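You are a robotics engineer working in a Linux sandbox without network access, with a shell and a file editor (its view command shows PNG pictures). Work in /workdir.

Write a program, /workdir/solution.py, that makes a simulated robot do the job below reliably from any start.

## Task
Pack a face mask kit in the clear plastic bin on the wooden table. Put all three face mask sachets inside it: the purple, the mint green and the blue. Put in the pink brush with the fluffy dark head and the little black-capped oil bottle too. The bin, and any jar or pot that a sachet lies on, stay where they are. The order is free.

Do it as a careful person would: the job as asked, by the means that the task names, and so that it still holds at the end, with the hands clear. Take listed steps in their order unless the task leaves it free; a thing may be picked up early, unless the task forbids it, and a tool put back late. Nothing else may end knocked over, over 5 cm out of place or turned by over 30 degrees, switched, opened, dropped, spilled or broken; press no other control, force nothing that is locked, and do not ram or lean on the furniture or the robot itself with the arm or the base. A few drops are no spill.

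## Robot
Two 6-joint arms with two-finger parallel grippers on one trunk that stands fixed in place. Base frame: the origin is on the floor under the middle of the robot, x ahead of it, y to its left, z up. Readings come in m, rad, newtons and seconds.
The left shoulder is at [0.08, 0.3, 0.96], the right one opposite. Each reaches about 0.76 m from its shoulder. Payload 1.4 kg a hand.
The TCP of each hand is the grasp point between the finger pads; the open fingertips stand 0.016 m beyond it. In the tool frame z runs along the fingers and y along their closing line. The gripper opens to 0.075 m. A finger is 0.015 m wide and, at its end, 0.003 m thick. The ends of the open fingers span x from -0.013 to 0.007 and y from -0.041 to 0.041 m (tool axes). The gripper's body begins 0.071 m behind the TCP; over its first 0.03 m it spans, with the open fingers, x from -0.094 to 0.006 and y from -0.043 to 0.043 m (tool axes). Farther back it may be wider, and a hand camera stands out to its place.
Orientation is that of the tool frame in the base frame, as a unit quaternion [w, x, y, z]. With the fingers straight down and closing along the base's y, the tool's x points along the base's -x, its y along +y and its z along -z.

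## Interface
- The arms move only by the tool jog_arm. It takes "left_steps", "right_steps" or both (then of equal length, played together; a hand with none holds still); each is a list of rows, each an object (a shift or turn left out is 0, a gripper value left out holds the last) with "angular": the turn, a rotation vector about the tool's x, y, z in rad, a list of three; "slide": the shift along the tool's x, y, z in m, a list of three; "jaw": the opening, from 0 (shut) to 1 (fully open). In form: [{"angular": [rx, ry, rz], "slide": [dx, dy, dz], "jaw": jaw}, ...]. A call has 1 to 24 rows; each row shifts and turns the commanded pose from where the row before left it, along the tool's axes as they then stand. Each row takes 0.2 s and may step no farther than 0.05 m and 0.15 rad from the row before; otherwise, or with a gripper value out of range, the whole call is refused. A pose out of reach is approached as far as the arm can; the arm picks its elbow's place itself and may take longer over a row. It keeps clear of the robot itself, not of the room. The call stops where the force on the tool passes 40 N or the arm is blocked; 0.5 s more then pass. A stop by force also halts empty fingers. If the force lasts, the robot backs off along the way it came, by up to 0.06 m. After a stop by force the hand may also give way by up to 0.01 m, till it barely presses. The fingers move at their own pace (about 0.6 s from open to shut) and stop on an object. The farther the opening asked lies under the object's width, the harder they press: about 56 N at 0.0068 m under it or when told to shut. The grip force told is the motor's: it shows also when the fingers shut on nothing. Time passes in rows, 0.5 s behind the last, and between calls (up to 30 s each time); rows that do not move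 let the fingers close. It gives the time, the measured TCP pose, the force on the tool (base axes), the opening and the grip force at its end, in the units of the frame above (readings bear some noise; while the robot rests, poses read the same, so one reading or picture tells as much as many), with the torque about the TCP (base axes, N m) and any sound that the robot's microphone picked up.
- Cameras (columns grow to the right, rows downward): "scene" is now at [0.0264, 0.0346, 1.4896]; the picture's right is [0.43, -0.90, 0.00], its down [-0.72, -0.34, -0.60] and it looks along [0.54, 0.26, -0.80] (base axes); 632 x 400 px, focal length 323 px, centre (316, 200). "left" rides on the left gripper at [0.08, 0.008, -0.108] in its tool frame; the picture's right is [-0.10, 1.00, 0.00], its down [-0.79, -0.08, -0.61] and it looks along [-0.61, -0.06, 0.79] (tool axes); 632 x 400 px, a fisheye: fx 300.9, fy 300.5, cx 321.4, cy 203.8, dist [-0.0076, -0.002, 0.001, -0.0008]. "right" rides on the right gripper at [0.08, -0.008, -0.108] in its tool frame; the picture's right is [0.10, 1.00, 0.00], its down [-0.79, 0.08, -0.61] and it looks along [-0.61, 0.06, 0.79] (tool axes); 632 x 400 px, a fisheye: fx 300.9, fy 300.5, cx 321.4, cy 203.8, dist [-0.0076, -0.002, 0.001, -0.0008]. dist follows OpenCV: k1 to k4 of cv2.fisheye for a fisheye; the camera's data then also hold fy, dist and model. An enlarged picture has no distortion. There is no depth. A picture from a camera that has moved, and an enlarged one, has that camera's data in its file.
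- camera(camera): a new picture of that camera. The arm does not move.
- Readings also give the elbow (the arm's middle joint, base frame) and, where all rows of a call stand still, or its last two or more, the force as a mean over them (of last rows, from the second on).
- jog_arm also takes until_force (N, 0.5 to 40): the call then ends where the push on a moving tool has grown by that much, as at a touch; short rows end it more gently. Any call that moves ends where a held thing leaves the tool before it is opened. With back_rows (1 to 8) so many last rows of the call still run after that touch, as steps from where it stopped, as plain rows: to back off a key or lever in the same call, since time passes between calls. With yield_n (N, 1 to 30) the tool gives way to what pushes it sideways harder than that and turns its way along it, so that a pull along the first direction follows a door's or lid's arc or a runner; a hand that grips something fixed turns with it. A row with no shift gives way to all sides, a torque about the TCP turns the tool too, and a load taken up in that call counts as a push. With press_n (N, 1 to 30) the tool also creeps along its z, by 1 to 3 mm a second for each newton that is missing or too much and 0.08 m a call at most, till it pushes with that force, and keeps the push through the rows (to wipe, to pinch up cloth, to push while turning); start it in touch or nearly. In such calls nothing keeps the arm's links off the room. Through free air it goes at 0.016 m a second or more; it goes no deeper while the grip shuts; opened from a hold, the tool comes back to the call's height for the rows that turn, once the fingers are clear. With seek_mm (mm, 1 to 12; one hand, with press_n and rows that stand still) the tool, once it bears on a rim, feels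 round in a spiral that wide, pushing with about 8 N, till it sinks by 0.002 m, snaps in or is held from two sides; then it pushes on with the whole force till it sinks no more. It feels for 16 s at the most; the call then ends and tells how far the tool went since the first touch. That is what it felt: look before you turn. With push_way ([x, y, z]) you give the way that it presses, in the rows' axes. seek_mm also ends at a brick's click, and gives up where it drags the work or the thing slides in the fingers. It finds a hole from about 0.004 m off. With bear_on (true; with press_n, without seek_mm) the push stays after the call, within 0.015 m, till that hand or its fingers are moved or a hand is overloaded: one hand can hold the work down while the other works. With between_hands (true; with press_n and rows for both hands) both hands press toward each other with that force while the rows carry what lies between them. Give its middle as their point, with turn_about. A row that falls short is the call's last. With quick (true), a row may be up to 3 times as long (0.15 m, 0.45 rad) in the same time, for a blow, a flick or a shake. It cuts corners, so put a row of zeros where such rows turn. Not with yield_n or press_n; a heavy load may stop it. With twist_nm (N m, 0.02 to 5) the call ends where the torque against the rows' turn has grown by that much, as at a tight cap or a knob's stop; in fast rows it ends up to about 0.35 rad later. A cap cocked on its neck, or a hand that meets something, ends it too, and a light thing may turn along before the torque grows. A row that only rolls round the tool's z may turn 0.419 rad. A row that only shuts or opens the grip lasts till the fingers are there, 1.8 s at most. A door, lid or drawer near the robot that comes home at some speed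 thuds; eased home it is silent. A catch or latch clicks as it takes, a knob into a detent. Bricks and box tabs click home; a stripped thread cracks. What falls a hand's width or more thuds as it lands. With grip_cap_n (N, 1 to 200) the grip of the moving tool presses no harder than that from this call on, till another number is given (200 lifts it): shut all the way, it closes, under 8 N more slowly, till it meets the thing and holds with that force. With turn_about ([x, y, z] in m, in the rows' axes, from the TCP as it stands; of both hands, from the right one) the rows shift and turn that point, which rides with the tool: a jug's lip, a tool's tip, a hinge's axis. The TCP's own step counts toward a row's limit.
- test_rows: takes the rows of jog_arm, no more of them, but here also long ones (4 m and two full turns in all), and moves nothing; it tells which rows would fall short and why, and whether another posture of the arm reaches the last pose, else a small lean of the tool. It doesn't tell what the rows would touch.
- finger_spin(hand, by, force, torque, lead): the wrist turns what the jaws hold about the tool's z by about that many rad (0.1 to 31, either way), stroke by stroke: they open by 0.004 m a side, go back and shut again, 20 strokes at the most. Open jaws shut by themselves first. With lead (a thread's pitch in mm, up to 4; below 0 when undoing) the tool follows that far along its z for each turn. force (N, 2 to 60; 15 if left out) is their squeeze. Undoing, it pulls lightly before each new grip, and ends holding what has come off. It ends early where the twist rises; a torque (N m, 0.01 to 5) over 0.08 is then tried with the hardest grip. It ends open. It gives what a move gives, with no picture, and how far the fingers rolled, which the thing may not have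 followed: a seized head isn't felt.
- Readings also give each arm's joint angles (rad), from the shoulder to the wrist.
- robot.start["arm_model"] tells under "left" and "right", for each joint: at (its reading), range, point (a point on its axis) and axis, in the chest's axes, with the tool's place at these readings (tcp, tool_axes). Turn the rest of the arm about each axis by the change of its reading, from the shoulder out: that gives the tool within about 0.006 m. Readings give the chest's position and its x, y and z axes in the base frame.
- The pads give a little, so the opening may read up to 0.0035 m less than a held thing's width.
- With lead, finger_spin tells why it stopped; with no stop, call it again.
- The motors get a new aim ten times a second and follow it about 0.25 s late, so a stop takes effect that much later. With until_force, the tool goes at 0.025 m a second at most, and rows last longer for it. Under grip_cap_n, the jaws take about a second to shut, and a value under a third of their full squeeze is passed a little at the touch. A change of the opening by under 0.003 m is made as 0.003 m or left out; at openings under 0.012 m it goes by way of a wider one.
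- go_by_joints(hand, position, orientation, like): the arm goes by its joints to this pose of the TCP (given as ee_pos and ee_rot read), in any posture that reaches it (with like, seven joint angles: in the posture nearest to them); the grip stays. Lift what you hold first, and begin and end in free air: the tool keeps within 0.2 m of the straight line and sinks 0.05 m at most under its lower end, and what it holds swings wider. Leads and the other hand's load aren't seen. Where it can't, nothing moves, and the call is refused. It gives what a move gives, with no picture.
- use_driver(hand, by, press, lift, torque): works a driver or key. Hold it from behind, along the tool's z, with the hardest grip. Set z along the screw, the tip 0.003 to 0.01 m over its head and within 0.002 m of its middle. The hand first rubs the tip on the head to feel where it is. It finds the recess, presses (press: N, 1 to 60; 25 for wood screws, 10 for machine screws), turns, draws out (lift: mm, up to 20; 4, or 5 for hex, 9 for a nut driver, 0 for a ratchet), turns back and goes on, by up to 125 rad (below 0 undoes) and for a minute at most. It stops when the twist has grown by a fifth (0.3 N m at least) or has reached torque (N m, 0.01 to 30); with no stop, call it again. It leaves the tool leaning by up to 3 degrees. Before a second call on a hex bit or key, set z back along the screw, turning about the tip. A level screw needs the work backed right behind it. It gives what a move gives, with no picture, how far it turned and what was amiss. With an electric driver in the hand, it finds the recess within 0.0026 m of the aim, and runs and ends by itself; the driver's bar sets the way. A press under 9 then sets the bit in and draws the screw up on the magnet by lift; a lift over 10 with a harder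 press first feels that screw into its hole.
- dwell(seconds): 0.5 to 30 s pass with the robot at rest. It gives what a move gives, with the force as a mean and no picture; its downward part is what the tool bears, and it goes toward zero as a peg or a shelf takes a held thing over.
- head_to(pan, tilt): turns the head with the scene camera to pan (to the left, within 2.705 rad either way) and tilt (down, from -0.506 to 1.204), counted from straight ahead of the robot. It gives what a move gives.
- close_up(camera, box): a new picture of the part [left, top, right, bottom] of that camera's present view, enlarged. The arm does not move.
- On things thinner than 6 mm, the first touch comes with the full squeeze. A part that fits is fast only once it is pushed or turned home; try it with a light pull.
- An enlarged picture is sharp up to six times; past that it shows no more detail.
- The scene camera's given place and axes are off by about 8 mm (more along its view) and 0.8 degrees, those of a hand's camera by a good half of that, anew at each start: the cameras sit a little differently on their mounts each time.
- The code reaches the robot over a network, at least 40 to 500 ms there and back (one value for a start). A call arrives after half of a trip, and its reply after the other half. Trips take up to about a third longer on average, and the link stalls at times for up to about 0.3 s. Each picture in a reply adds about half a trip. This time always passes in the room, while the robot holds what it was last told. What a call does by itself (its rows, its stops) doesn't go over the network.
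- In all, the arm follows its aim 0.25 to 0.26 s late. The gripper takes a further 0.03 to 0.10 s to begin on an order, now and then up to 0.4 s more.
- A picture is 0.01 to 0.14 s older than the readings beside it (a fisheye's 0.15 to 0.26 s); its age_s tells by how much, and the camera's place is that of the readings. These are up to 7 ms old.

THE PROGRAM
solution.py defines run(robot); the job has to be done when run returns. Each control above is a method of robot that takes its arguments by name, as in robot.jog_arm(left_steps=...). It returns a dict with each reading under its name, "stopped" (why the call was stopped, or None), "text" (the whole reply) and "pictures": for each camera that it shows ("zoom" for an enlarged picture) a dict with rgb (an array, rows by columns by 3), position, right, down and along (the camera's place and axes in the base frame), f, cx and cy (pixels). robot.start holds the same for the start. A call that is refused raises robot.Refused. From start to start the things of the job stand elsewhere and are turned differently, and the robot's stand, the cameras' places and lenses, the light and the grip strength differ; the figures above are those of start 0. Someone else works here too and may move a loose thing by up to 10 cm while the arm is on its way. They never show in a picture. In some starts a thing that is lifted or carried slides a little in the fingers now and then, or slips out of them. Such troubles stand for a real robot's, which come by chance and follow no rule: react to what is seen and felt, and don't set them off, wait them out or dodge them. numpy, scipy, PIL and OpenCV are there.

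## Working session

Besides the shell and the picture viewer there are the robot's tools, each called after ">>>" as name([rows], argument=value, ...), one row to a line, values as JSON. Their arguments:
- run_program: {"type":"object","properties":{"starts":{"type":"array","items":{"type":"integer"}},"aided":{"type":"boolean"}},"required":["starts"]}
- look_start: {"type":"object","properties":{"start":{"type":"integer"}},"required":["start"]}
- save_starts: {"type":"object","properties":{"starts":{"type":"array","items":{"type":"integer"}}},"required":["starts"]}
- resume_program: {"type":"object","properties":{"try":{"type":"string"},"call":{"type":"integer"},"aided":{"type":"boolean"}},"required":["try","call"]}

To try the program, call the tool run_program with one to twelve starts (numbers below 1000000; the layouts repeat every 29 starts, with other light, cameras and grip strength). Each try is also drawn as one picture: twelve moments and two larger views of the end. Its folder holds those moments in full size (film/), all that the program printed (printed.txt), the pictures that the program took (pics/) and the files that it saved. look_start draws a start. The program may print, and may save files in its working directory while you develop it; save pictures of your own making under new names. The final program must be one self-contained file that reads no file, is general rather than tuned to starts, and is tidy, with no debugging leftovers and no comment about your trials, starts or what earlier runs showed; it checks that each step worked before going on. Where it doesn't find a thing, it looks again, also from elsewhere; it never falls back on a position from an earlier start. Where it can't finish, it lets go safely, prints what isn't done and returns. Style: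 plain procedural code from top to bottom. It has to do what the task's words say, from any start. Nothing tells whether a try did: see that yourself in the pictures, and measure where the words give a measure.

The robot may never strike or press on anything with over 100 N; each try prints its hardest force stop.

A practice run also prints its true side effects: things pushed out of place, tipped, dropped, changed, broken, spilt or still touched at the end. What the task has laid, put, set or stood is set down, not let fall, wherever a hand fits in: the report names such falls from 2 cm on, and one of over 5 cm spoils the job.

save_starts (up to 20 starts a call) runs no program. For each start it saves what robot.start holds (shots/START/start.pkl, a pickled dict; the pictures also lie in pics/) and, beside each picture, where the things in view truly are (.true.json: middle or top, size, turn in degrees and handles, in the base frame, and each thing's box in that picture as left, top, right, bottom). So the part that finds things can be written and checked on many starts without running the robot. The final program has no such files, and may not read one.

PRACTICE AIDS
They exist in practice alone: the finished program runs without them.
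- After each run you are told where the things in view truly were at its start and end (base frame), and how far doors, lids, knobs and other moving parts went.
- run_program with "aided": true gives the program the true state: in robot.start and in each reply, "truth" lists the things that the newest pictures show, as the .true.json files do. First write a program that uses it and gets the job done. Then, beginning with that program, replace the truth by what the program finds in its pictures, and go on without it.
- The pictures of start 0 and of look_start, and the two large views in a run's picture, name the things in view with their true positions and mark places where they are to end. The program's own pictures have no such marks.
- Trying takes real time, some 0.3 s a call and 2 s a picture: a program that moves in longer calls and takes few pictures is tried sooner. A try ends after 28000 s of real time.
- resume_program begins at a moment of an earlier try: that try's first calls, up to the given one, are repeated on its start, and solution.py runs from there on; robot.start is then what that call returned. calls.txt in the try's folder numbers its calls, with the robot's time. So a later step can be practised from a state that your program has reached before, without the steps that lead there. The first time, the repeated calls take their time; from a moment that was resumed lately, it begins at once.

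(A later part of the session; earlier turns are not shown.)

```bash
cd /workdir && ls && cat build.sh && grep -n "0.35" src/*.py && wc -l src/*.py
```

```text
__pycache__
bins.pkl
binsR.pkl
build.sh
bv.py
cal.pkl
chk.pkl
dev
ends.py
exp.sh
fin.py
m.png
m0.png
m1.png
m2.png
mk20.sh
mk21.sh
mont.py
o.txt
o1.txt
o2.txt
o3.txt
o4.txt
pics
pv.py
runs
shots
solution.py
src
start0
summ.py
t.py
t10.py
t11.py
t12.py
t13.py
t14.py
t15.py
t16.py
t17.py
t18.py
t19.py
t2.py
t20.py
t21.py
t22.py
t23.py
t24.py
t25.py
t26.py
t27.py
t28.py
t29.py
t3.py
t30.py
t31.py
t32.py
t33.py
t34.py
t35.py
t36.py
t37.py
t38.py
t39.py
t4.py
t40.py
t41.py
t42.py
t43.py
t44.py
t45.py
t46.py
t47.py
t48.py
t49.py
t5.py
t50.py
t51.py
t52.py
t53.py
t6.py
t7.py
t8.py
t8b.py
t9.py
tr.py
tr2.py
tr3.py
#!/bin/bash
cd /workdir; cat src/*.py > solution.py
[ "$1" = final ] || cat dev/wrap.py >> solution.py
python3 -m py_compile solution.py && wc -l solution.py
src/40_see.py:65:    edges = np.arange(-0.35, 0.351, 0.005), np.arange(-0.22, 0.221, 0.005)
src/40_see.py:178:    good = leaving[rows, j] > 0.35
src/45_solids_see.py:39:    cam["tuft"] = ramp(light, 0.62, 0.45) * ramp(red, 0.0, 0.1) * ramp(blue, -0.35, -0.2)
src/45_solids_see.py:135:        score = likeness(cam, template, middles[inside], axes[inside]) + 0.35 * axes[0] @ meant[1]
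   47 src/10_head.py
  205 src/20_geom.py
  119 src/30_move.py
  449 src/40_see.py
  139 src/45_solids_see.py
  108 src/50_plan.py
  129 src/60_solids.py
  146 src/65_survey.py
  229 src/70_job.py
 1571 total
```

```bash
cd /workdir && cat src/10_head.py src/20_geom.py src/30_move.py src/45_solids_see.py
```

```text
"""Pack three face mask sachets, a brush and an oil bottle into the clear bin.

The head camera and both arms are first calibrated on the sachets, whose size is known.
Each sachet is pinched by an overhanging end and draped into the bin. The bottle goes
into a corner after the first one, as its weight would crumple a stack of them, and the
brush is laid on top.
"""
import itertools

import cv2
import numpy as np
from scipy.optimize import least_squares, minimize
from scipy.spatial.transform import Rotation

# The things of the job, in the order of packing, and their measures (m).
KIT = {"blue": "blue sachet", "bottle": "oil bottle", "mint": "mint green sachet",
       "purple": "purple sachet", "brush": "brush"}
TABLE = 0.8
SACHET_HALF = (0.079, 0.0575)
SACHET_THICK = 0.005
SACHET_HEIGHTS = (0.856, 0.898)          # lying on a jar, on the pot
SUPPORT_RADIUS = 0.037
BIN_RIM = (0.1012, 0.0718, 0.023)        # half length, half width, corner radius
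BIN_FOOT = (0.0942, 0.0638, 0.016)
BIN_TOP = 0.875
BIN_FLOOR = 0.803
BOTTLE_RADIUS = 0.016
BOTTLE_HEIGHT = 0.083

# The arms (m, rad).
SIDE = {"left": 1.0, "right": -1.0}
LIMITS = np.array([[-2.583, 3.019], [-1.536, 2.059], [0.42, 3.054],
                   [-1.536, 1.536], [0.035, 3.107], [-2.059, 2.059]])
UPPER_ARM, FOREARM, ELBOW_BEND, WRIST, TOOL_Z, TOOL_X = 0.2639, 0.2523, 0.2404, 0.074, 0.1663, 0.0439
PARK = {"left": np.array([-1.3, -0.3, 2.0, 0.6, 1.57, 0.0]),
        "right": np.array([-0.5, -0.3, 2.0, 0.6, 1.57, 0.0])}
FULL_GAP = 0.075
UP = np.array([0.0, 0.0, 1.0])

# What is known of the robot and the table while the job runs.
S = {}


class Failed(Exception):
    """A step did not work."""


# ---------------------------------------------------------------- geometry

def rot(vector):
    return Rotation.from_rotvec(vector).as_matrix()


def rotvec(matrix):
    return Rotation.from_matrix(matrix).as_rotvec()


def heading(yaw):
    return np.stack([np.cos(yaw), np.sin(yaw), 0.0 * np.asarray(yaw)], -1)


def frame(yaw, pitch=0.0):
    """Axes (ahead, left, up) of a direction that dips by pitch."""
    ahead = heading(yaw) * np.cos(pitch) - UP * np.sin(pitch)
    left = heading(yaw + np.pi / 2)
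    return np.column_stack([ahead, left, heading(yaw) * np.sin(pitch) + UP * np.cos(pitch)])


def placed(points, x, y, yaw, z):
    """Points of a flat shape, laid at a place on a level plane."""
    c, s = np.cos(yaw), np.sin(yaw)
    u, v = points[..., 0], points[..., 1]
    return np.stack([x + c * u - s * v, y + s * u + c * v, z + 0.0 * u], -1)


def local(points, x, y, yaw):
    c, s = np.cos(yaw), np.sin(yaw)
    u, v = points[..., 0] - x, points[..., 1] - y
    return c * u + s * v, c * v - s * u


def outline(half_x, half_y, corner, step=0.005):
    """Points on the straight sides of a rounded rectangle, and their outward normals."""
    points, normals = [], []
    for k, (c, s) in enumerate([(1, 0), (0, 1), (-1, 0), (0, -1)]):
        out, along = (half_y, half_x - corner) if k % 2 else (half_x, half_y - corner)
        t = np.linspace(-along, along, int(2 * along / step) + 1)
        points.append(np.column_stack([out * c - t * s, out * s + t * c]))
        normals.append(np.tile([float(c), float(s)], (len(t), 1)))
    return np.vstack(points), np.vstack(normals)


def rect_distance(u, v, half_x, half_y, corner):
    a, b = np.abs(u) - half_x + corner, np.abs(v) - half_y + corner
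    return np.hypot(np.maximum(a, 0), np.maximum(b, 0)) + np.minimum(np.maximum(a, b), 0) - corner


def prism_distance(side, height):
    return np.hypot(np.maximum(side, 0), np.maximum(height, 0)) + np.minimum(np.maximum(side, height), 0)


def segment_distance(points, a, b):
    t = np.clip(((points - a) * (b - a)).sum(-1) / ((b - a) ** 2).sum(-1), 0, 1)
    return np.linalg.norm(points - a - t[..., None] * (b - a), axis=-1)


# ---------------------------------------------------------------- kinematics

def shoulder(hand):
    return np.array([0.06, 0.3 * SIDE[hand], 0.96])


def chain(hand, q):
    """TCP, tool axes, elbow, wrist and the wrist's yaw axis at joint angles q."""
    side, q = SIDE[hand], np.asarray(q, float)
    out, across = heading(-side * q[..., 0]), heading(np.pi / 2 - side * q[..., 0])

    def link(angle):
        return np.sin(angle)[..., None] * out + np.cos(angle)[..., None] * UP

    elbow = shoulder(hand) + 0.02 * out + UPPER_ARM * link(q[..., 1])
    wrist = elbow + FOREARM * link(q[..., 1] + q[..., 2] - ELBOW_BEND)
    dip = q[..., 1] + q[..., 2] + q[..., 3]
    yaw, roll = (side * (q[..., 4] - np.pi / 2))[..., None], (-side * q[..., 5])[..., None]
    axis = link(dip + np.pi / 2)
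    z = np.cos(yaw) * link(dip) + np.sin(yaw) * across
    x = np.cos(roll) * axis + np.sin(roll) * np.cross(z, axis)
    tcp = wrist + WRIST * link(dip) + TOOL_Z * z + TOOL_X * x
    return tcp, np.stack([x, np.cross(z, x), z], -1), elbow, wrist, axis


def true_pose(hand, q):
    """Where the tool really is when the joints read q."""
    fix = S["arm_fix"][hand]
    tcp, axes = chain(hand, q + fix[:6])[:2]
    return tcp + fix[6:9], axes


def solve(hand, tcp, axes):
    """Joint readings that put the tool really at a pose, and their least distance from a limit."""
    side, fix = SIDE[hand], S["arm_fix"][hand]
    x, z = axes[..., 0], axes[..., 2]
    w = tcp - fix[6:9] - TOOL_Z * z - TOOL_X * x - shoulder(hand)
    turn = np.arctan2(w[..., 1], w[..., 0])
    out, across = heading(turn), heading(turn + np.pi / 2)
    dip = np.arctan2((z * out).sum(-1), z[..., 2])
    r = np.hypot(w[..., 0], w[..., 1]) - 0.02 - WRIST * np.sin(dip)
    h = w[..., 2] - WRIST * np.cos(dip)
    stretch = (r * r + h * h - UPPER_ARM ** 2 - FOREARM ** 2) / (2 * UPPER_ARM * FOREARM)
    bend = np.arccos(np.clip(stretch, -1, 1))
    lift = np.arctan2(r, h) - np.arctan2(FOREARM * np.sin(bend), UPPER_ARM + FOREARM * np.cos(bend))
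    pitch = (dip - lift - bend - ELBOW_BEND + np.pi) % (2 * np.pi) - np.pi
    axis = np.cos(dip)[..., None] * out - np.sin(dip)[..., None] * UP
    roll = np.arctan2((np.cross(axis, x) * z).sum(-1), (axis * x).sum(-1))
    yaw = np.arcsin(np.clip((z * across).sum(-1), -1, 1))
    q = np.stack([-side * turn, lift, bend + ELBOW_BEND, pitch, np.pi / 2 + side * yaw, -side * roll], -1) - fix[:6]
    margin = np.minimum(q - LIMITS[:, 0], LIMITS[:, 1] - q).min(-1)
    return q, np.minimum(margin, np.where(np.abs(stretch) > 1, -1.0, 9.0))


# ---------------------------------------------------------------- clearance

def hand_spheres(gap):
    """The gripper as spheres (x, y, z, radius) in the tool frame."""
    depth = [-0.068, -0.056, -0.047, -0.037, -0.017, 0.0, 0.014]
    width = [-0.098, -0.098, -0.07, -0.054, -0.033, -0.018, -0.008]
    thick = [0.028, 0.028, 0.024, 0.019, 0.008, 0.005, 0.003]
    spheres = []
    for z in np.linspace(-0.066, 0.014, 11):
        far = np.interp(z, depth, width)
        for x, s in itertools.product(np.linspace(far, 0.007, int((0.007 - far) / 0.02) + 2), (1, -1)):
            spheres.append([x, s * (gap / 2 + np.interp(z, depth, thick)), z, 0.0])
    for x, y in itertools.product(np.linspace(-0.088, -0.007, 6), (-0.036, 0.0, 0.036)):
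        spheres.append([x, y, -0.084, 0.014])
    spheres += [[-0.045, 0, z, 0.032] for z in (-0.11, -0.13, -0.15, -0.17)]
    spheres += [[x, 0, -0.13, 0.009] for x in (0.0, 0.02, 0.04, 0.06)]
    return np.array(spheres + [[-0.09, 0, -0.108, 0.016], [0.08, 0, -0.122, 0.023]])


def stack_top():
    return BIN_FLOOR + 0.0036 * sum(name in TINTS for name in S["packed"])


def obstacle_distance(points, skip=(), floor=TABLE):
    """Distance of points from the table and the things on it."""
    z = points[..., 2]
    distance = z - floor
    for name, thing in S["things"].items():
        if name in skip:
            continue
        if name == "bin":
            u, v = local(points, *thing)
            taper = 0.1 * np.clip(BIN_TOP - z, 0, None)
            d = prism_distance(np.abs(rect_distance(u, v, *BIN_RIM) + taper) - 0.002, z - BIN_TOP)
        elif name == "brush" or name == "bottle":
            d = np.min([segment_distance(points, a, b) - r for a, b, r in capsules(name, thing)], 0)
        elif name.endswith("support"):
            side = np.hypot(points[..., 0] - thing[0], points[..., 1] - thing[1]) - SUPPORT_RADIUS
            d = prism_distance(side, z - thing[2])
        else:
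            side = rect_distance(*local(points, *thing[:3]), *SACHET_HALF, 0.003)
            d = prism_distance(side, np.abs(z - thing[3]) - 0.003)
        distance = np.minimum(distance, d)
    return distance


def capsules(name, thing):
    """The brush or the bottle, given by its middle and its axis, as capsules."""
    middle, axis = thing
    if name == "brush":
        return [(middle - 0.08 * axis, middle + 0.04 * axis, 0.008),
                (middle + 0.05 * axis, middle + 0.072 * axis, 0.017)]
    return [(middle - 0.028 * axis, middle + 0.028 * axis, BOTTLE_RADIUS)]


def clearance(hand, q, gap, skip=(), tips_free=False):
    """Least distance of the arm from the things, the table and itself, for each row of q."""
    fix = S["arm_fix"][hand]
    tcp, axes, elbow, wrist, axis = chain(hand, q + fix[:6])
    spheres = hand_spheres(gap)
    points = tcp[..., None, :] + np.einsum("...ij,kj->...ki", axes, spheres[:, :3])
    if tips_free:
        points[..., spheres[:, 2] > -0.005, 2] += 0.014
    knuckle = tcp - TOOL_Z * axes[..., 2] - TOOL_X * axes[..., 0]
    links = np.stack([knuckle - 0.04 * axis, (knuckle + wrist) / 2, wrist, (2 * wrist + elbow) / 3], -2)
    radii = np.r_[spheres[:, 3], 0.038, 0.04, 0.048, 0.042]
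    room = (obstacle_distance(np.concatenate([points, links], -2) + fix[6:9], skip) - radii).min(-1)
    foot = shoulder(hand)
    own = np.minimum(segment_distance(points[..., -12:, :], foot, elbow[..., None, :]) - 0.05,
                     segment_distance(points[..., -12:, :], foot, foot - 0.12 * UP) - 0.07)
    return np.minimum(room, (own - spheres[-12:, 3]).min(-1))


def rate(hand, tcp, axes, gap, skip=(), tips_free=False):
    """For candidate paths (one a row): their least clearance and least joint margin."""
    q, margin = solve(hand, tcp, axes)
    margin = margin.min(1)
    margin[np.abs(np.diff(q, axis=1)).max((1, 2), initial=0) > 1.2] = -1
    room = np.full(len(q), -1.0)
    good = np.flatnonzero(margin > 0.02)
    for part in np.array_split(good, len(good) // 100 + 1):
        if len(part):
            room[part] = clearance(hand, q[part], gap, skip, tips_free).min(1)
    return room, margin


def tightness(room, margin):
    """The cost of a small clearance or joint margin."""
    cost = 3 * np.clip(1 - room / 0.014, 0, None) ** 2 + 1.5 * np.clip(1 - margin / 0.2, 0, None) ** 2
    return np.where((room > 0.002) & (margin > 0.02), cost, np.inf)


# ---------------------------------------------------------------- moving

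def joints(hand):
    return np.delete(S["reading"][hand + "_joint angles"], 2)


def tool(hand):
    return true_pose(hand, joints(hand))


def gap_of(hand):
    return S["reading"][hand + "_finger_gap"]


def jog(hand, rows, **options):
    """Play rows on one arm; raises Failed where the robot stops them."""
    for i in range(0, len(rows), 24):
        try:
            S["reading"] = S["robot"].jog_arm(**{hand + "_steps": rows[i:i + 24]}, **options)
        except S["robot"].Refused as refusal:
            raise Failed(f"a move was refused: {refusal}")
        if S["reading"]["stopped"]:
            raise Failed(S["reading"]["stopped"])


def set_gap(hand, gap):
    jog(hand, [{"jaw": float(np.clip(gap / FULL_GAP, 0, 1))}])


def follow(hand, q, speed, **options):
    """Move along a dense list of joint readings, easing in and out."""
    tcp, axes = chain(hand, q)[:2]
    shift = np.linalg.norm(np.diff(tcp, axis=0), axis=1)
    turn = np.linalg.norm(rotvec(axes[:-1].transpose(0, 2, 1) @ axes[1:]), axis=1)
    length = np.r_[0, np.cumsum(np.maximum(shift / (0.2 * speed), turn / 0.125) + 1e-9)]
    pace = np.ones(int(np.ceil(length[-1])))
    if len(pace) > 3:
        pace = np.r_[0.3, 0.7, pace[2:], 0.7, 0.3]
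    stops = np.r_[0, np.cumsum(pace)] * length[-1] / pace.sum()
    tcp, axes = chain(hand, np.column_stack([np.interp(stops, length, joint) for joint in q.T]))[:2]
    jog(hand, [{"slide": (a.T @ (p1 - p0)).tolist(), "angular": rotvec(a.T @ b).tolist()}
               for p0, p1, a, b in zip(tcp, tcp[1:], axes, axes[1:])], **options)


def straight(hand, tcps, axes, speed=0.1, **options):
    """Move the tool on straight lines through true poses."""
    poses = [tool(hand)] + list(zip(np.reshape(tcps, (-1, 3)), np.reshape(axes, (-1, 3, 3))))
    t = np.linspace(0, 1, 21)[1:, None]
    path = [joints(hand)[None]]
    for (p0, a), (p1, b) in zip(poses, poses[1:]):
        path.append(solve(hand, p0 + t * (p1 - p0), a @ rot(t * rotvec(a.T @ b)))[0])
    path = np.clip(np.vstack(path), LIMITS[:, 0] - 0.02, LIMITS[:, 1] + 0.02)
    if np.abs(np.diff(path, axis=0)).max() > 0.4:
        raise Failed("no straight way there")
    follow(hand, path, speed, **options)


def settle(hand, tcp, axes, within=0.002):
    """Take out what the soft joints have left between the tool and its aim."""
    for _ in range(3):
        at, turned = tool(hand)
        if np.linalg.norm(at - tcp) < within and np.linalg.norm(rotvec(turned.T @ axes)) < 0.02:
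            break
        straight(hand, tcp, axes)


def creep_down(hand, tcp):
    """Sink to a pose in ever shorter steps; end early where the load stands on something."""
    for _ in range(20):
        at, turned = tool(hand)
        left = at[2] - tcp[2]
        if left < 0.0007:
            break
        step = np.clip(0.4 * left, 0.0015, 0.008)
        aside = np.clip(0.5 * (tcp - at), -step / 2, step / 2) * [1, 1, 0]
        jog(hand, [{"slide": ((aside - step * UP) @ turned).tolist()}])
        if tool(hand)[0][2] > at[2] - 0.4 * step and S["reading"][hand + "_contact_force"][2] > 5:
            break


def load_points(tcp, axes, load):
    """Points of a carried thing in the room; a sachet's free part droops."""
    if load["name"] not in TINTS:
        return tcp[:, None] + np.einsum("nij,kj->nki", axes, load["points"])
    skew, sign, offset = load["grip"]
    held = axes @ pinch_axes(skew, sign).T
    along, across, face = held[..., 0], held[..., 1], held[..., 2]
    droop = DROOP * np.arctan2(-face[:, 2], -along[:, 2])
    angle = droop[:, None, None] * (1 - (1 - (np.arange(8) + 0.5) / 8) ** 3)[:, None]
    line = np.cumsum(np.cos(angle) * along[:, None] + np.sin(angle) * face[:, None], 1) * FREE_LENGTH / 8
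    return np.concatenate([tcp[:, None] + line + (v - offset) * across[:, None]
                           for v in np.linspace(-SACHET_HALF[1], SACHET_HALF[1], 5)], 1)


def swing(hand, goal, load=None, room=0.03):
    """Go to joint readings on an arc that is high enough to clear everything."""
    start = joints(hand)
    t = np.linspace(0, 1, 41)[:, None]
    gap = gap_of(hand)
    best = (-np.inf, None)
    for rise in np.arange(0, 0.9, 0.06):
        bump = rise * np.minimum(1, 2 * np.sin(np.pi * t)) * np.array([0, 1, 0, 0, 0, 0])
        path = start + (goal - start) * t - bump
        free = clearance(hand, path, gap)
        if load:
            free = np.minimum(free, obstacle_distance(load_points(*true_pose(hand, path), load)).min(1))
        wanted = np.minimum(np.minimum(free[0] + 0.15 * t[:, 0], free[-1] + 0.15 * (1 - t[:, 0])), room)
        best = max(best, ((free - wanted).min() - 0.002 * rise, path), key=lambda option: option[0])
        if best[0] > -0.004:
            break
    follow(hand, best[1], 0.13 if load else 0.22)


def park(hand):
    """Fold the arm to its side, out of the head camera's way."""
    if np.abs(joints(hand) - PARK[hand]).max() > 0.1:
        swing(hand, PARK[hand])


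# ---------------------------------------------------------------- seeing the brush and the bottle

def marks(lengths, radius, first, last, count):
    """Points (along, sideways, towards the camera) on arcs round an axis; angles in degrees."""
    angles = np.radians(np.linspace(first, last, count))
    return np.array([[s, radius * np.sin(a), radius * np.cos(a)] for s in lengths for a in angles])


HANDLE, TUFT, BODY = np.linspace(-0.072, 0.0, 10), np.linspace(0.054, 0.076, 4), np.linspace(-0.038, 0.004, 6)
CAP_MARKS = (np.vstack([marks([0.027], 0.009, -90, 90, 7), marks([0.039], 0.009, 0, 330, 12)]),
             np.vstack([marks([0.021], 0.0155, -90, 90, 7), marks([0.044], 0.0155, 90, 270, 7)]))
# For each thing: a colour, its weight, points that have it and points that have not.
TEMPLATES = {
    "brush": [("pink", 0.5, marks(HANDLE, 0.007, -35, 35, 3), marks(HANDLE, 0.0105, -90, 90, 2)),
              ("pink", 0.2, marks([-0.083, -0.08, 0.002, 0.005], 0.002, 0, 0, 1),
               marks([-0.096, -0.093, 0.013, 0.016], 0.002, 0, 0, 1)),
              ("tuft", 0.3, marks(TUFT, 0.012, -50, 50, 3), marks([0.02, 0.03, -0.11, -0.13], 0.008, -20, 20, 2))],
    "bottle": [("black", 0.5, *CAP_MARKS),
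               ("glass", 0.3, marks(BODY, 0.013, -90, 90, 5), marks(BODY, 0.0205, -90, 90, 2)),
               ("glass", 0.2, marks([-0.038], 0.012, -70, 70, 7), marks([-0.046], 0.02, -70, 70, 7))],
    "cap": [("black", 1.0, *CAP_MARKS)]}


def add_solid_colours(cam):
    """Give a picture maps, from 0 to 1, of the colours of the brush and the bottle."""
    def around(image):
        small = cv2.resize(image.clip(0, 255).astype(np.uint8), None, fx=0.25, fy=0.25, interpolation=cv2.INTER_AREA)
        typical = cv2.medianBlur(cv2.dilate(small, np.ones((5, 5), np.uint8)), 31)
        return cv2.resize(typical, image.shape[::-1]).astype(np.float32)

    def ramp(value, low, high):
        return np.clip((value - low) / (high - low), 0, 1).astype(np.float32)

    light = cam["light"] / (around(cam["light"]) + 1)
    red, blue = cam["tint"][..., 0], cam["tint"][..., 1]

    cam["pink"] = ramp(red, 0.19, 0.27) * ramp(red, 0.6, 0.5) * ramp(np.abs(blue - PINK[1]), 0.24, 0.14) \
        * ramp(light, 0.3, 0.45)
    cam["tuft"] = ramp(light, 0.62, 0.45) * ramp(red, 0.0, 0.1) * ramp(blue, -0.35, -0.2)
    cam["black"] = ramp(light, 0.56, 0.4) * ramp(red, 0.2, 0.1)
    cam["glass"] = ramp(blue + np.maximum(around(-500 * blue) / 500, 0.2), 0.04, 0.09)


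def likeness(cam, name, middles, axes):
    """From about 0 to 1: how well the picture shows the brush or the bottle at each of these poses."""
    side = np.cross(axes, middles - cam["position"]) + 1e-9
    side /= np.linalg.norm(side, axis=1, keepdims=True)
    front = np.cross(axes, side)
    if name != "brush":
        front *= np.sign(((cam["position"] - middles) * axes).sum(1))[:, None]
    frames = np.stack([axes, side, front], 1)
    score = 0
    for colour, weight, *groups in TEMPLATES[name]:
        for sign, points in zip((1, -1), groups):
            pixels = project(cam, middles[:, None] + points @ frames)
            seen = read_at(cam["free"], pixels) > 0
            values = np.where(seen, read_at(cam[colour], pixels), 0.5)
            score = score + sign * weight * np.average(values, 1, np.where(seen, 1.0, 0.4))
    return score


def resting(name, x, y, yaw, rest, standing):
    """Middles and axes of the brush or the bottle as it rests on a surface."""
    if standing:
        return np.stack([x, y, 0 * x + rest + BOTTLE_HEIGHT / 2], -1), 0 * heading(yaw) + UP
    height, slope = (0.01, 0.065) if name == "brush" else (BOTTLE_RADIUS, 0.0)
    return np.stack([x, y, 0 * x + rest + height], -1), heading(yaw) + slope * UP


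def fit_solid(cam, name, guess, rest):
    """Fit the brush or the bottle near a guess (middle, axis): its likeness and its pose."""
    middle, axis = guess
    standing = axis[2] > 0.7
    pose = np.array([middle[0], middle[1], np.arctan2(axis[1], axis[0])])
    steps = np.array(list(itertools.product(range(-4, 5), range(-4, 5), [0] if standing else range(-3, 4))), float)
    for size in (0.003, 0.001):
        trials = pose + steps * [size, size, 15 * size]
        score = likeness(cam, name, *resting(name, *trials.T, rest, standing))
        pose = trials[score > score.max() - 0.02].mean(0)
    return score.max(), resting(name, *pose, rest, standing)


def solid_guesses(cam, name):
    """Poses in which a pink patch could be the brush's handle, or a black one the bottle's cap."""
    mask = opened(cam["pink" if name == "brush" else "black"] * cam["free"] > 0.5, 2)
    for pixels in blobs(cv2.morphologyEx(mask, cv2.MORPH_CLOSE, np.ones((5, 5))), 30):
        points = on_plane(cam, pixels, TABLE + 0.012)
        x, y, _ = points.mean(0)
        axis = np.linalg.svd(points - points.mean(0), full_matrices=False)[2][0]
        length = np.ptp(points @ axis)
        if name == "brush" and 0.03 < length < 0.2:
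            yaw = np.repeat(np.arctan2(axis[1], axis[0]) + np.array([0, np.pi]), 17)
            out = np.tile(np.linspace(0.0, 0.08, 17), 2)
            yield resting(name, x + out * np.cos(yaw), y + out * np.sin(yaw), yaw, TABLE, False)
        elif name == "bottle" and 0.015 < length < 0.08:
            yaw = np.radians(np.arange(0, 360, 10))
            yield resting(name, x - 0.0325 * np.cos(yaw), y - 0.0325 * np.sin(yaw), yaw, TABLE, False)
            cap = on_plane(cam, pixels.mean(0)[None], TABLE + 0.074)
            yield resting(name, cap[:, 0], cap[:, 1], yaw[:1], TABLE, True)


def on_wood(cam, point):
    """Whether the table's top shows round a point."""
    ring = project(cam, np.r_[point[:2], TABLE] + 0.04 * heading(np.linspace(0, 2 * np.pi, 24)))
    return (np.linalg.norm(read_at(cam["tint"], ring) - WOOD, axis=1) < 0.17).mean() > 0.3


def see_on_table(cam, name):
    """The best sighting of the brush or the bottle on the table: its likeness and its pose."""
    add_solid_colours(cam)
    sightings = [(0.0, None)]
    for middles, axes in solid_guesses(cam, name):
        score = likeness(cam, name, middles, axes)
        best = score.argmax()
        if score[best] > 0.25 and in_reach(middles[best]) and on_wood(cam, middles[best]):
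            sightings.append(fit_solid(cam, name, (middles[best], axes[best]), TABLE))
    return max(sightings, key=lambda sighting: sighting[0])


def see_in_bin(cam, name):
    """The brush or the bottle in the bin, where it was meant to go or else anywhere: its likeness and its pose."""
    add_solid_colours(cam)
    template, half = ("brush", 0.065) if name == "brush" else ("cap", 0.035)
    meant = S["meant"][name]
    score, pose = fit_solid(cam, template, meant, stack_top())
    if score > (0.7 if name == "brush" else 0.5) and in_bin(pose[0]):
        return score, pose
    grid = np.dstack(np.meshgrid(np.arange(-0.092, 0.093, 0.004), np.arange(-0.06, 0.061, 0.004))).reshape(-1, 2)
    x, y, _ = placed(grid, *S["things"]["bin"], 0).T
    ways = [(yaw, False) for yaw in np.radians(range(0, 360, 6))] + [(0.0, True)] * (name == "bottle")
    sightings = []
    for yaw, standing in ways:
        middles, axes = resting(name, x, y, 0 * x + yaw, stack_top(), standing)
        inside = in_bin(middles + half * axes) & in_bin(middles - half * axes)
        score = likeness(cam, template, middles[inside], axes[inside]) + 0.35 * axes[0] @ meant[1]
        sightings.append((score.max(), (middles[inside][score.argmax()], axes[0])))
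    return fit_solid(cam, template, max(sightings, key=lambda sighting: sighting[0])[1], stack_top())
```

```bash
cd /workdir && cat src/50_plan.py src/60_solids.py src/65_survey.py
```

```text
# ---------------------------------------------------------------- planning for sachets

PINCH_DEPTH = 0.015      # from the sachet's edge to the TCP
PINCH_GAP = 0.034
RELEASE_GAP = 0.016
FREE_LENGTH = 2 * SACHET_HALF[0] - PINCH_DEPTH
DROOP = 0.6


def pinch_axes(skew, sign):
    """Tool axes in the frame (along, across, face) of the sachet's held end."""
    z = heading(skew)
    return np.column_stack([np.cross(sign * UP, z), sign * UP, z])


def hanging(pitch):
    """Points (ahead, up) along a sachet that hangs from a pinch of this pitch."""
    t = (np.arange(8) + 0.5) / 8
    angle = pitch + (np.pi / 2 - pitch) * DROOP * (1 - (1 - t) ** 3)
    return np.cumsum(np.column_stack([np.cos(angle), -np.sin(angle)]), 0) * FREE_LENGTH / 8


def pick_path(sachet, end, pitch, grip):
    """Tool poses: above, before the edge, at the pinch, peeling off, lifted."""
    skew, sign, offset = grip
    level = frame(sachet[2] + end)
    axes = frame(sachet[2] + end, pitch) @ pinch_axes(skew, sign)
    pinch = np.array([sachet[0], sachet[1], sachet[3]]) + level @ [PINCH_DEPTH - SACHET_HALF[0], offset, 0.002]
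    back = -0.05 * level @ heading(skew / 2)
    lifted = 0.018 * level[:, 0] + (0.035 - hanging(pitch)[-1, 1]) * UP
    tcp = pinch + np.array([back + 0.085 * UP, back, 0 * back, 0.006 * level[:, 0] + 0.05 * UP, lifted])
    return tcp, np.array([axes] * len(tcp))


def bottle_corner(end):
    """The signs (ahead, left) of the bin's corner in which the bottle stands, seen from one end; else zeros."""
    if "bottle" in S["things"] and S["things"]["bottle"][1][2] > 0.7 and in_bin(S["things"]["bottle"][0]):
        x, y, yaw = S["things"]["bin"]
        return np.sign(local(S["things"]["bottle"][0], x, y, yaw + end))
    return np.zeros(2)


def lay_path(end, flip, twist, first_pitch, last_pitch, height, grip):
    """Tool poses: over the bin, past the rim, far end on the floor, draping (3), drawn out.

    The hanging end passes the rim twisted, which leaves it more room at both sides.
    """
    skew, sign, offset = grip
    x, y, yaw = S["things"]["bin"]
    floor = stack_top() + 0.003
    ahead, left = bottle_corner(end)
    shift, aside = np.interp(ahead, [-1, 0, 1], [0.013, 0.0, -0.017]), flip * offset - 0.002 * left
    tip = hanging(first_pitch)[-1]
    first = np.array([0.066 + shift - tip[0], floor - tip[1]])
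    last = np.array([-0.052 + shift + 0.5 * (height - 0.035), floor + height])
    steps = [(0.035, twist, -tip[0], z - tip[1], first_pitch) for z in (BIN_TOP + 0.035, BIN_TOP - 0.022)]
    for t in (0.0, 1 / 3, 2 / 3, 1.0):
        u, z = first + (last - first) * [np.sin(t * np.pi / 2), t]
        steps.append((0.0, 0.0, u, z, first_pitch + (last_pitch - first_pitch) * t))
    steps.append((0.0, 0.0, last[0] - 0.006, BIN_TOP + 0.04, last_pitch))
    held = np.diag([1.0, flip, flip]) @ pinch_axes(skew, sign)
    tcp = [[x, y, 0] + pivot * heading(yaw + end) + frame(yaw + end + turn) @ [u, aside, z]
           for pivot, turn, u, z, _ in steps]
    return np.array(tcp), np.array([frame(yaw + end + turn, pitch) @ held for _, turn, _, _, pitch in steps])


def best_lay(hand, grip):
    """The cheapest way to lay a sachet in this grip: its cost and its parameters."""
    def cheapest(ways, part):
        tcp, axes = map(np.array, zip(*[lay_path(*way, grip) for way in ways]))
        cost = tightness(*rate(hand, tcp[:, part], axes[:, part], RELEASE_GAP))
        cost += [1.5 * (flip < 0) + 0.5 * (abs(twist) < 0.6) + 0.3 * (first < 0.7) + 0.3 * abs(last - 1.15)
                 + 40 * (height - heights[0]) + 5 * (bottle_corner(end)[0] > 0)
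                 for end, flip, twist, first, last, height in ways]
        return [(cost[i], ways[i]) for i in np.argsort(cost)]

    heights = (0.044, 0.056) if bottle_corner(0).any() else (0.032, 0.044, 0.056)
    drapes = cheapest(list(itertools.product((0, np.pi), (1, -1), [0.75], np.radians([35, 55]),
                                             np.radians([55, 66, 77]), heights)), slice(2, None))
    ways = []
    for _, (end, flip, _, *drape) in drapes[:10]:
        ahead, left = bottle_corner(end)
        ways += [(end, flip, twist, *drape) for twist in (-0.75, 0.75, -0.45, 0.45) if ahead <= 0 or twist * left > 0]
    return cheapest(ways, slice(None))[0]


def plan_sachet(name, limit=np.inf):
    """The hand, the grip and the way of picking with which a sachet is best taken and laid."""
    sachet = S["things"][name]
    grips = list(itertools.product(np.radians([-45, -30, -15, 0, 15, 30, 45]), (1, -1),
                                   (-0.03, -0.015, 0.0, 0.015, 0.03)))
    picks = list(itertools.product((0, np.pi), np.radians([13, 19, 25, 31, 37, 43])))
    tcp, axes = map(np.array, zip(*[pick_path(sachet, *pick, grip) for grip in grips for pick in picks]))
    effort = np.array([(skew / 0.7) ** 2 + 0.5 * (offset / 0.03) ** 2 + 1.2 * ((pitch - 0.22) / 0.4) ** 2
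                       for skew, _, offset in grips for _, pitch in picks])
    options = []
    for hand in SIDE:
        room, margin = rate(hand, tcp, axes, PINCH_GAP, skip=(name, name + " support"))
        cost = (tightness(room, margin) + effort).reshape(len(grips), -1)
        options += [(row.min(), hand, grip, picks[row.argmin()]) for grip, row in zip(grips, cost)]
    best = (limit, None, None, None)
    for cost, hand, grip, pick in sorted(options, key=lambda option: option[0]):
        if cost + 0.4 >= best[0]:
            break
        best = min(best, (cost + best_lay(hand, grip)[0], hand, grip, pick), key=lambda option: option[0])
    return best


# ---------------------------------------------------------------- planning for the brush and the bottle

TAKE_GAP = {"brush": 0.04, "bottle": 0.058}
CAP = 0.036              # from the bottle's middle to the grip on its cap
CORNERS = np.array([[1, 1], [1, -1], [-1, 1], [-1, -1]]) * [0.077, 0.043]
CARRY = 0.125
TIP_ROOM = 0.014         # between the fingertips and the sachets, which crumple when they are pressed


def top_grip(yaw, lean, sign):
    """Tool axes that point down, lean towards a heading and close across it."""
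    z = heading(yaw) * np.sin(lean) - UP * np.cos(lean)
    y = sign * heading(yaw + np.pi / 2)
    return np.column_stack([np.cross(y, z), y, z])


def tip_depth(axes, gap):
    """How far the lowest corner of the fingertips lies below the TCP."""
    corners = np.array(list(itertools.product((-0.01, 0.007), (-gap / 2 - 0.003, gap / 2 + 0.003), (0.016,))))
    return -(corners @ axes[2]).min()


def take_path(name, yaw, tilt, grip):
    """Tool poses: far from the thing, nearer (2), at the grip, lifted. A tilt of the high ones eases the wrist."""
    lean, sign, shift = grip
    axes = top_grip(yaw, lean, sign)
    middle, axis = S["things"][name]
    tcp = middle + shift * axis + 0.003 * axes[:, 0]
    tcp[2] = max(tcp[2], TABLE + tip_depth(axes, TAKE_GAP[name]) + 0.0015)
    axes = rot(np.outer([1, 0, 0, 0, 1], [0, -tilt, 0])) @ axes
    return tcp - np.vstack([[[0.12], [0.06], [0.025], [0.0]] * axes[:4, :, 2], -CARRY * UP]), axes


def pose_in_bin(name, place, standing):
    """The middle and the axis of the brush or the bottle at a place (along, across, turn) in the bin."""
    x, y, _ = placed(place[..., :2], *S["things"]["bin"], 0).T
    return resting(name, x, y, S["things"]["bin"][2] + place[..., 2], stack_top(), standing)


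def set_down_path(load, place, roll):
    """Tool poses from high over a place in the bin down to the release."""
    yaw = S["things"]["bin"][2] + place[2]
    axes = rot(roll * heading(yaw)) @ top_grip(yaw, *load["grip"][:2])
    tcp = pose_in_bin(load["name"], place, load["standing"])[0] - axes @ load["offset"]
    tcp[2] = max(tcp[2] + 0.001 * (1 if stack_top() > BIN_FLOOR else -1),
                 stack_top() + tip_depth(axes, load["gap"]) + TIP_ROOM)
    outward = placed(place[:2], 0, 0, S["things"]["bin"][2], 0)
    tcp = tcp + [rise * UP - inward * outward for rise, inward in ((CARRY, 0.12), (0.06, 0.1), (0.027, 0.03), (0, 0))]
    return tcp, np.array([axes] * len(tcp))


def solid_load(name, grip, tcp, axes):
    """The brush or the bottle as a tool at this pose holds it, and the opening that frees it."""
    middle, axis = S["things"][name]
    under = np.array([a + t * (b - a) - r * UP for a, b, r in capsules(name, (middle, axis)) for t in (0, 0.5, 1)])
    standing = axis[2] > 0.7
    return {"name": name, "grip": grip, "standing": standing, "offset": (middle - tcp) @ axes * [1, 0, 1],
            "points": (under - tcp) @ axes, "gap": 0.025 if name == "brush" else 0.031 if standing else 0.045}


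def corner_places():
    """The bin's corners, each costed by how well the sachets are then laid beside the bottle."""
    pose, places = S["things"]["bottle"], []
    for corner in CORNERS:
        S["things"]["bottle"] = pose_in_bin("bottle", np.r_[corner, 0], True)
        cost = sum(plan_sachet(name, 8.0)[0] for name in TINTS if name in S["things"])
        cost += 8 * (obstacle_distance(S["things"]["bottle"][0] - 0.03 * UP, ("bin", "bottle"), 0.0) < BOTTLE_RADIUS)
        places += [(np.r_[corner - inset * np.sign(corner), turn], cost + 400 * inset)
                   for inset in (0.0, 0.004) for turn in np.radians(range(0, 360, 15))]
    S["things"]["bottle"] = pose
    least = min(cost for _, cost in places)
    return [(place, cost - least) for place, cost in places]


def bin_places(name):
    """Places in the bin, each with its cost: the corners for the standing bottle, else the roomiest ones."""
    if S["things"][name][1][2] > 0.7:
        return corner_places()
    grid = np.array(list(itertools.product(np.linspace(-0.045, 0.045, 7), np.linspace(-0.03, 0.03, 5),
                                           np.radians(np.arange(0, 360, 10)))))
    room = np.min([obstacle_distance(a + t * (b - a), (name,), floor=0.0) - r
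                   for a, b, r in capsules(name, pose_in_bin(name, grid, False)) for t in np.linspace(0, 1, 9)], 0)
    along, across = np.abs(grid[:, :2]).T
    cost = 3 * np.clip(1 - room / 0.016, 0, None) ** 2 + 6 * along
    cost += 6 * across if name == "brush" else 40 * np.abs(across - 0.02)
    return [(grid[i], cost[i]) for i in np.argsort(cost)[:24]]


def best_take(hand, name, grip):
    """The cheapest way in which this grip takes the thing: its cost, and its heading and tilt."""
    axis = S["things"][name][1]
    standing = axis[2] > 0.7
    yaws = np.radians(np.arange(0, 360, 15)) if standing else [np.arctan2(axis[1], axis[0])]
    ways = list(itertools.product(yaws, [0.0] if standing else [0.0, 0.2, 0.4]))
    tcp, axes = map(np.array, zip(*[take_path(name, *way, grip) for way in ways]))
    cost = tightness(*rate(hand, tcp, axes, TAKE_GAP[name], (name,), tips_free=not standing))
    cost += [2 * tilt for _, tilt in ways]
    return cost.min(), ways[cost.argmin()]


def best_set_down(hand, load, places):
    """The cheapest way to set a load down at one of these places: its cost, the place and the roll."""
    rolls = [0.0] if load["standing"] else [0.0, 0.25, -0.25, 0.5, -0.5]
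    ways = [(place, roll, cost + 2 * abs(roll)) for place, cost in places for roll in rolls]
    tcp, axes = map(np.array, zip(*[set_down_path(load, place, roll) for place, roll, _ in ways]))
    cost = tightness(*rate(hand, tcp, axes, load["gap"], (load["name"],), tips_free=not load["standing"]))
    cost += [way[2] for way in ways]
    return cost.min(), *ways[cost.argmin()][:2]


def plan_solid(name, places):
    """The hand and the grip (lean, sign, shift) with which the brush or the bottle best gets to a place."""
    standing = S["things"][name][1][2] > 0.7
    leans = np.radians([0, 15, 30, 42, 55] if standing else [0, 15, -15, 28, -28, 40, -40])
    shifts = [0.0, -0.02, -0.04] if name == "brush" else [CAP if standing else 0.0]
    best = (np.inf, None, None)
    for shift, lean, sign, hand in itertools.product(shifts, leans, (1, -1), SIDE):
        grip, cost = (lean, sign, shift), 1.5 * abs(lean) + 50 * (shifts[0] - shift)
        if cost < best[0]:
            take_cost, way = best_take(hand, name, grip)
            cost += take_cost
        if cost < best[0]:
            tcp, axes = take_path(name, *way, grip)
            cost += best_set_down(hand, solid_load(name, grip, tcp[3], axes[3]), places)[0]
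        if cost < best[0]:
            best = (cost, hand, grip)
    return best


# ---------------------------------------------------------------- looking for the things

# Where the head looks in turn, from the middle of the work.
LOOKOUTS = np.array([[0.0, 0.0, 0.0], [0.0, -0.33, 0.0], [0.0, 0.33, 0.0], [-0.15, 0.0, 0.0], [0.25, 0.0, 0.0]])


def in_bin(point, margin=0.0):
    return rect_distance(*local(point, *S["things"]["bin"]), *BIN_RIM) < margin


def first_look():
    """Find the sachets, turning the head about if need be, and calibrate the head camera on three views of them."""
    sightings = {}
    for spot in S["middle"] + LOOKOUTS:
        aim_head(spot)
        view = S["view"]
        for name in TINTS:
            found = None if name in sightings else find_sachet(name, view, raw=True)
            if found:
                sightings[name] = [found]
        if len(sightings) == len(TINTS):
            break
    if not sightings:
        raise Failed("no sachet was found")
    S["middle"][1] = np.mean([seen[0][0][1] for seen in sightings.values()])
    for spot in S["middle"] + LOOKOUTS[1:3]:
        aim_head(spot)
        for name, seen in sightings.items():
            first = seen[0][0]
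            close = zoom(first[[0, 1, 3]], 0.11, raw=True)
            pose, share, edges = fit_sachet(close, name, first, 0.1)
            if share > 0.6 and np.linalg.norm((pose - first)[:2]) < 0.03:
                seen.append((pose, close, edges))
    calibrate_head(sightings)


def place_sachet(name, view):
    """Note where a sachet lies in this view, and on what."""
    if name in S["taken"] and floor_change(S["taken"].pop(name), (S["things"]["bin"], S["bin view"])) > 0.3:
        S["packed"].add(name)
        return True
    if name in S["things"]:
        pose, share, _ = fit_sachet(view, name, S["things"][name], 1e-4)
        if share > 0.6 and np.linalg.norm((pose - S["things"][name])[:2]) < 0.005:
            return True
    found = find_sachet(name, view)
    if found is None:
        return False
    rough, close, _ = found
    height = min(SACHET_HEIGHTS + (TABLE + SACHET_THICK / 2,), key=lambda z: abs(z - rough[3]))
    x, y, _ = on_plane(close, project(close, rough[[0, 1, 3]]), height)
    S["things"][name] = pose = fit_sachet(close, name, np.array([x, y, rough[2], height]), 1e-4)[0]
    support = S["things"].get(name + " support")
    if pose[3] > TABLE + 0.02 and (support is None or np.linalg.norm(support[:2] - pose[:2]) > 0.03):
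        S["things"][name + " support"] = pose[[0, 1, 3]] - 0.003 * UP
    return True


def place_solid(name, view):
    """Note where the brush or the bottle is, on the table or in the bin."""
    score, pose = see_on_table(view, name)
    if 0.5 < score < 0.88:
        score, pose = see_on_table(closer(view, pose[0], 0.12), name)
    outside = score > 0.75 and not in_bin(pose[0], 0.06 * (name in S["packed"]))
    if name in S["taken"] and name not in S["packed"]:
        bin_score, bin_pose = see_in_bin(S["bin view"], name)
        if bin_score > (score - 0.15 if outside else 0.4):
            S["things"][name] = bin_pose
            S["packed"].add(name)
            return True
    if outside:
        S["things"][name] = pose
        S["packed"].discard(name)
    return outside or name in S["packed"]


def place_bin(view):
    """Note where the bin is, and keep a close picture of it."""
    found = measure_bin(S["things"]["bin"]) if "bin" in S["things"] else None
    found = found or find_bin(view)
    if found:
        for name in S["packed"] & S["things"].keys():
            middle, axis = S["things"][name]
            S["things"][name] = middle + (found[0] - S["things"]["bin"]) * [1, 1, 0], axis
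        S["things"]["bin"], S["bin view"] = found
    return bool(found)


def place_thing(name, view):
    return (place_sachet if name in TINTS else place_solid)(name, view)


def survey(names):
    """Look with the head camera where the bin and these things are now, and forget those that are not found."""
    bin_found, missing = False, names
    for spot in S["middle"] + LOOKOUTS:
        aim_head(spot)
        view = zoom(spot, 0.28)
        bin_found = bin_found or place_bin(view)
        if bin_found:
            missing = [name for name in missing if not place_thing(name, view)]
            if not missing:
                break
    if not bin_found:
        raise Failed("the bin was not found")
    for name in missing:
        S["things"].pop(name, None)


def search_by_hand(name):
    """Look with the hand cameras, from several sides, for a thing that the head camera does not find."""
    found = False
    for hand in SIDE:
        postures = viewing_postures(hand, S["middle"] + LOOKOUTS + 0.05 * UP, 10, np.random.default_rng(0))
        while postures and not found:
            swing_to_nearest(hand, postures)
            found = place_thing(name, hand_picture(hand))
        park(hand)
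    return found


def floor_change(before, after):
    """The share of the bin's floor whose colour differs between two (pose, picture) pairs of the bin."""
    grid = np.dstack(np.meshgrid(np.linspace(-0.06, 0.06, 25), np.linspace(-0.04, 0.04, 17)))
    first, second = [read_at(cv2.blur(cam["tint"], (5, 5)), project(cam, placed(grid, *pose, stack_top())))
                     for pose, cam in (before, after)]
    return (np.linalg.norm(first - second, axis=2) > 0.09).mean()


def still_there(name, place, seen):
    """Fail on a thing that is not seen at its place, unless a survey since the last such doubt found it there."""
    if not seen and np.linalg.norm(S["doubted"].pop(name, np.inf) - place[:2]) > 0.005:
        S["doubted"][name] = place[:2]
        raise Failed(f"the {KIT.get(name, name)} is not seen where it was")
    return seen


def check_bin():
    """Check that a corner and a side of the bin still show where they were; the arm may hide the others."""
    pose = S["things"]["bin"]
    aim_head(S["middle"])
    close = zoom(np.r_[pose[:2], TABLE + 0.04], 0.15)
    rim, corners, foot = bin_lines(close, ridge_maps(close), pose)
    still_there("bin", pose, corners.max() > 0.6 and max(rim.max(), foot.max()) > 0.6)
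```

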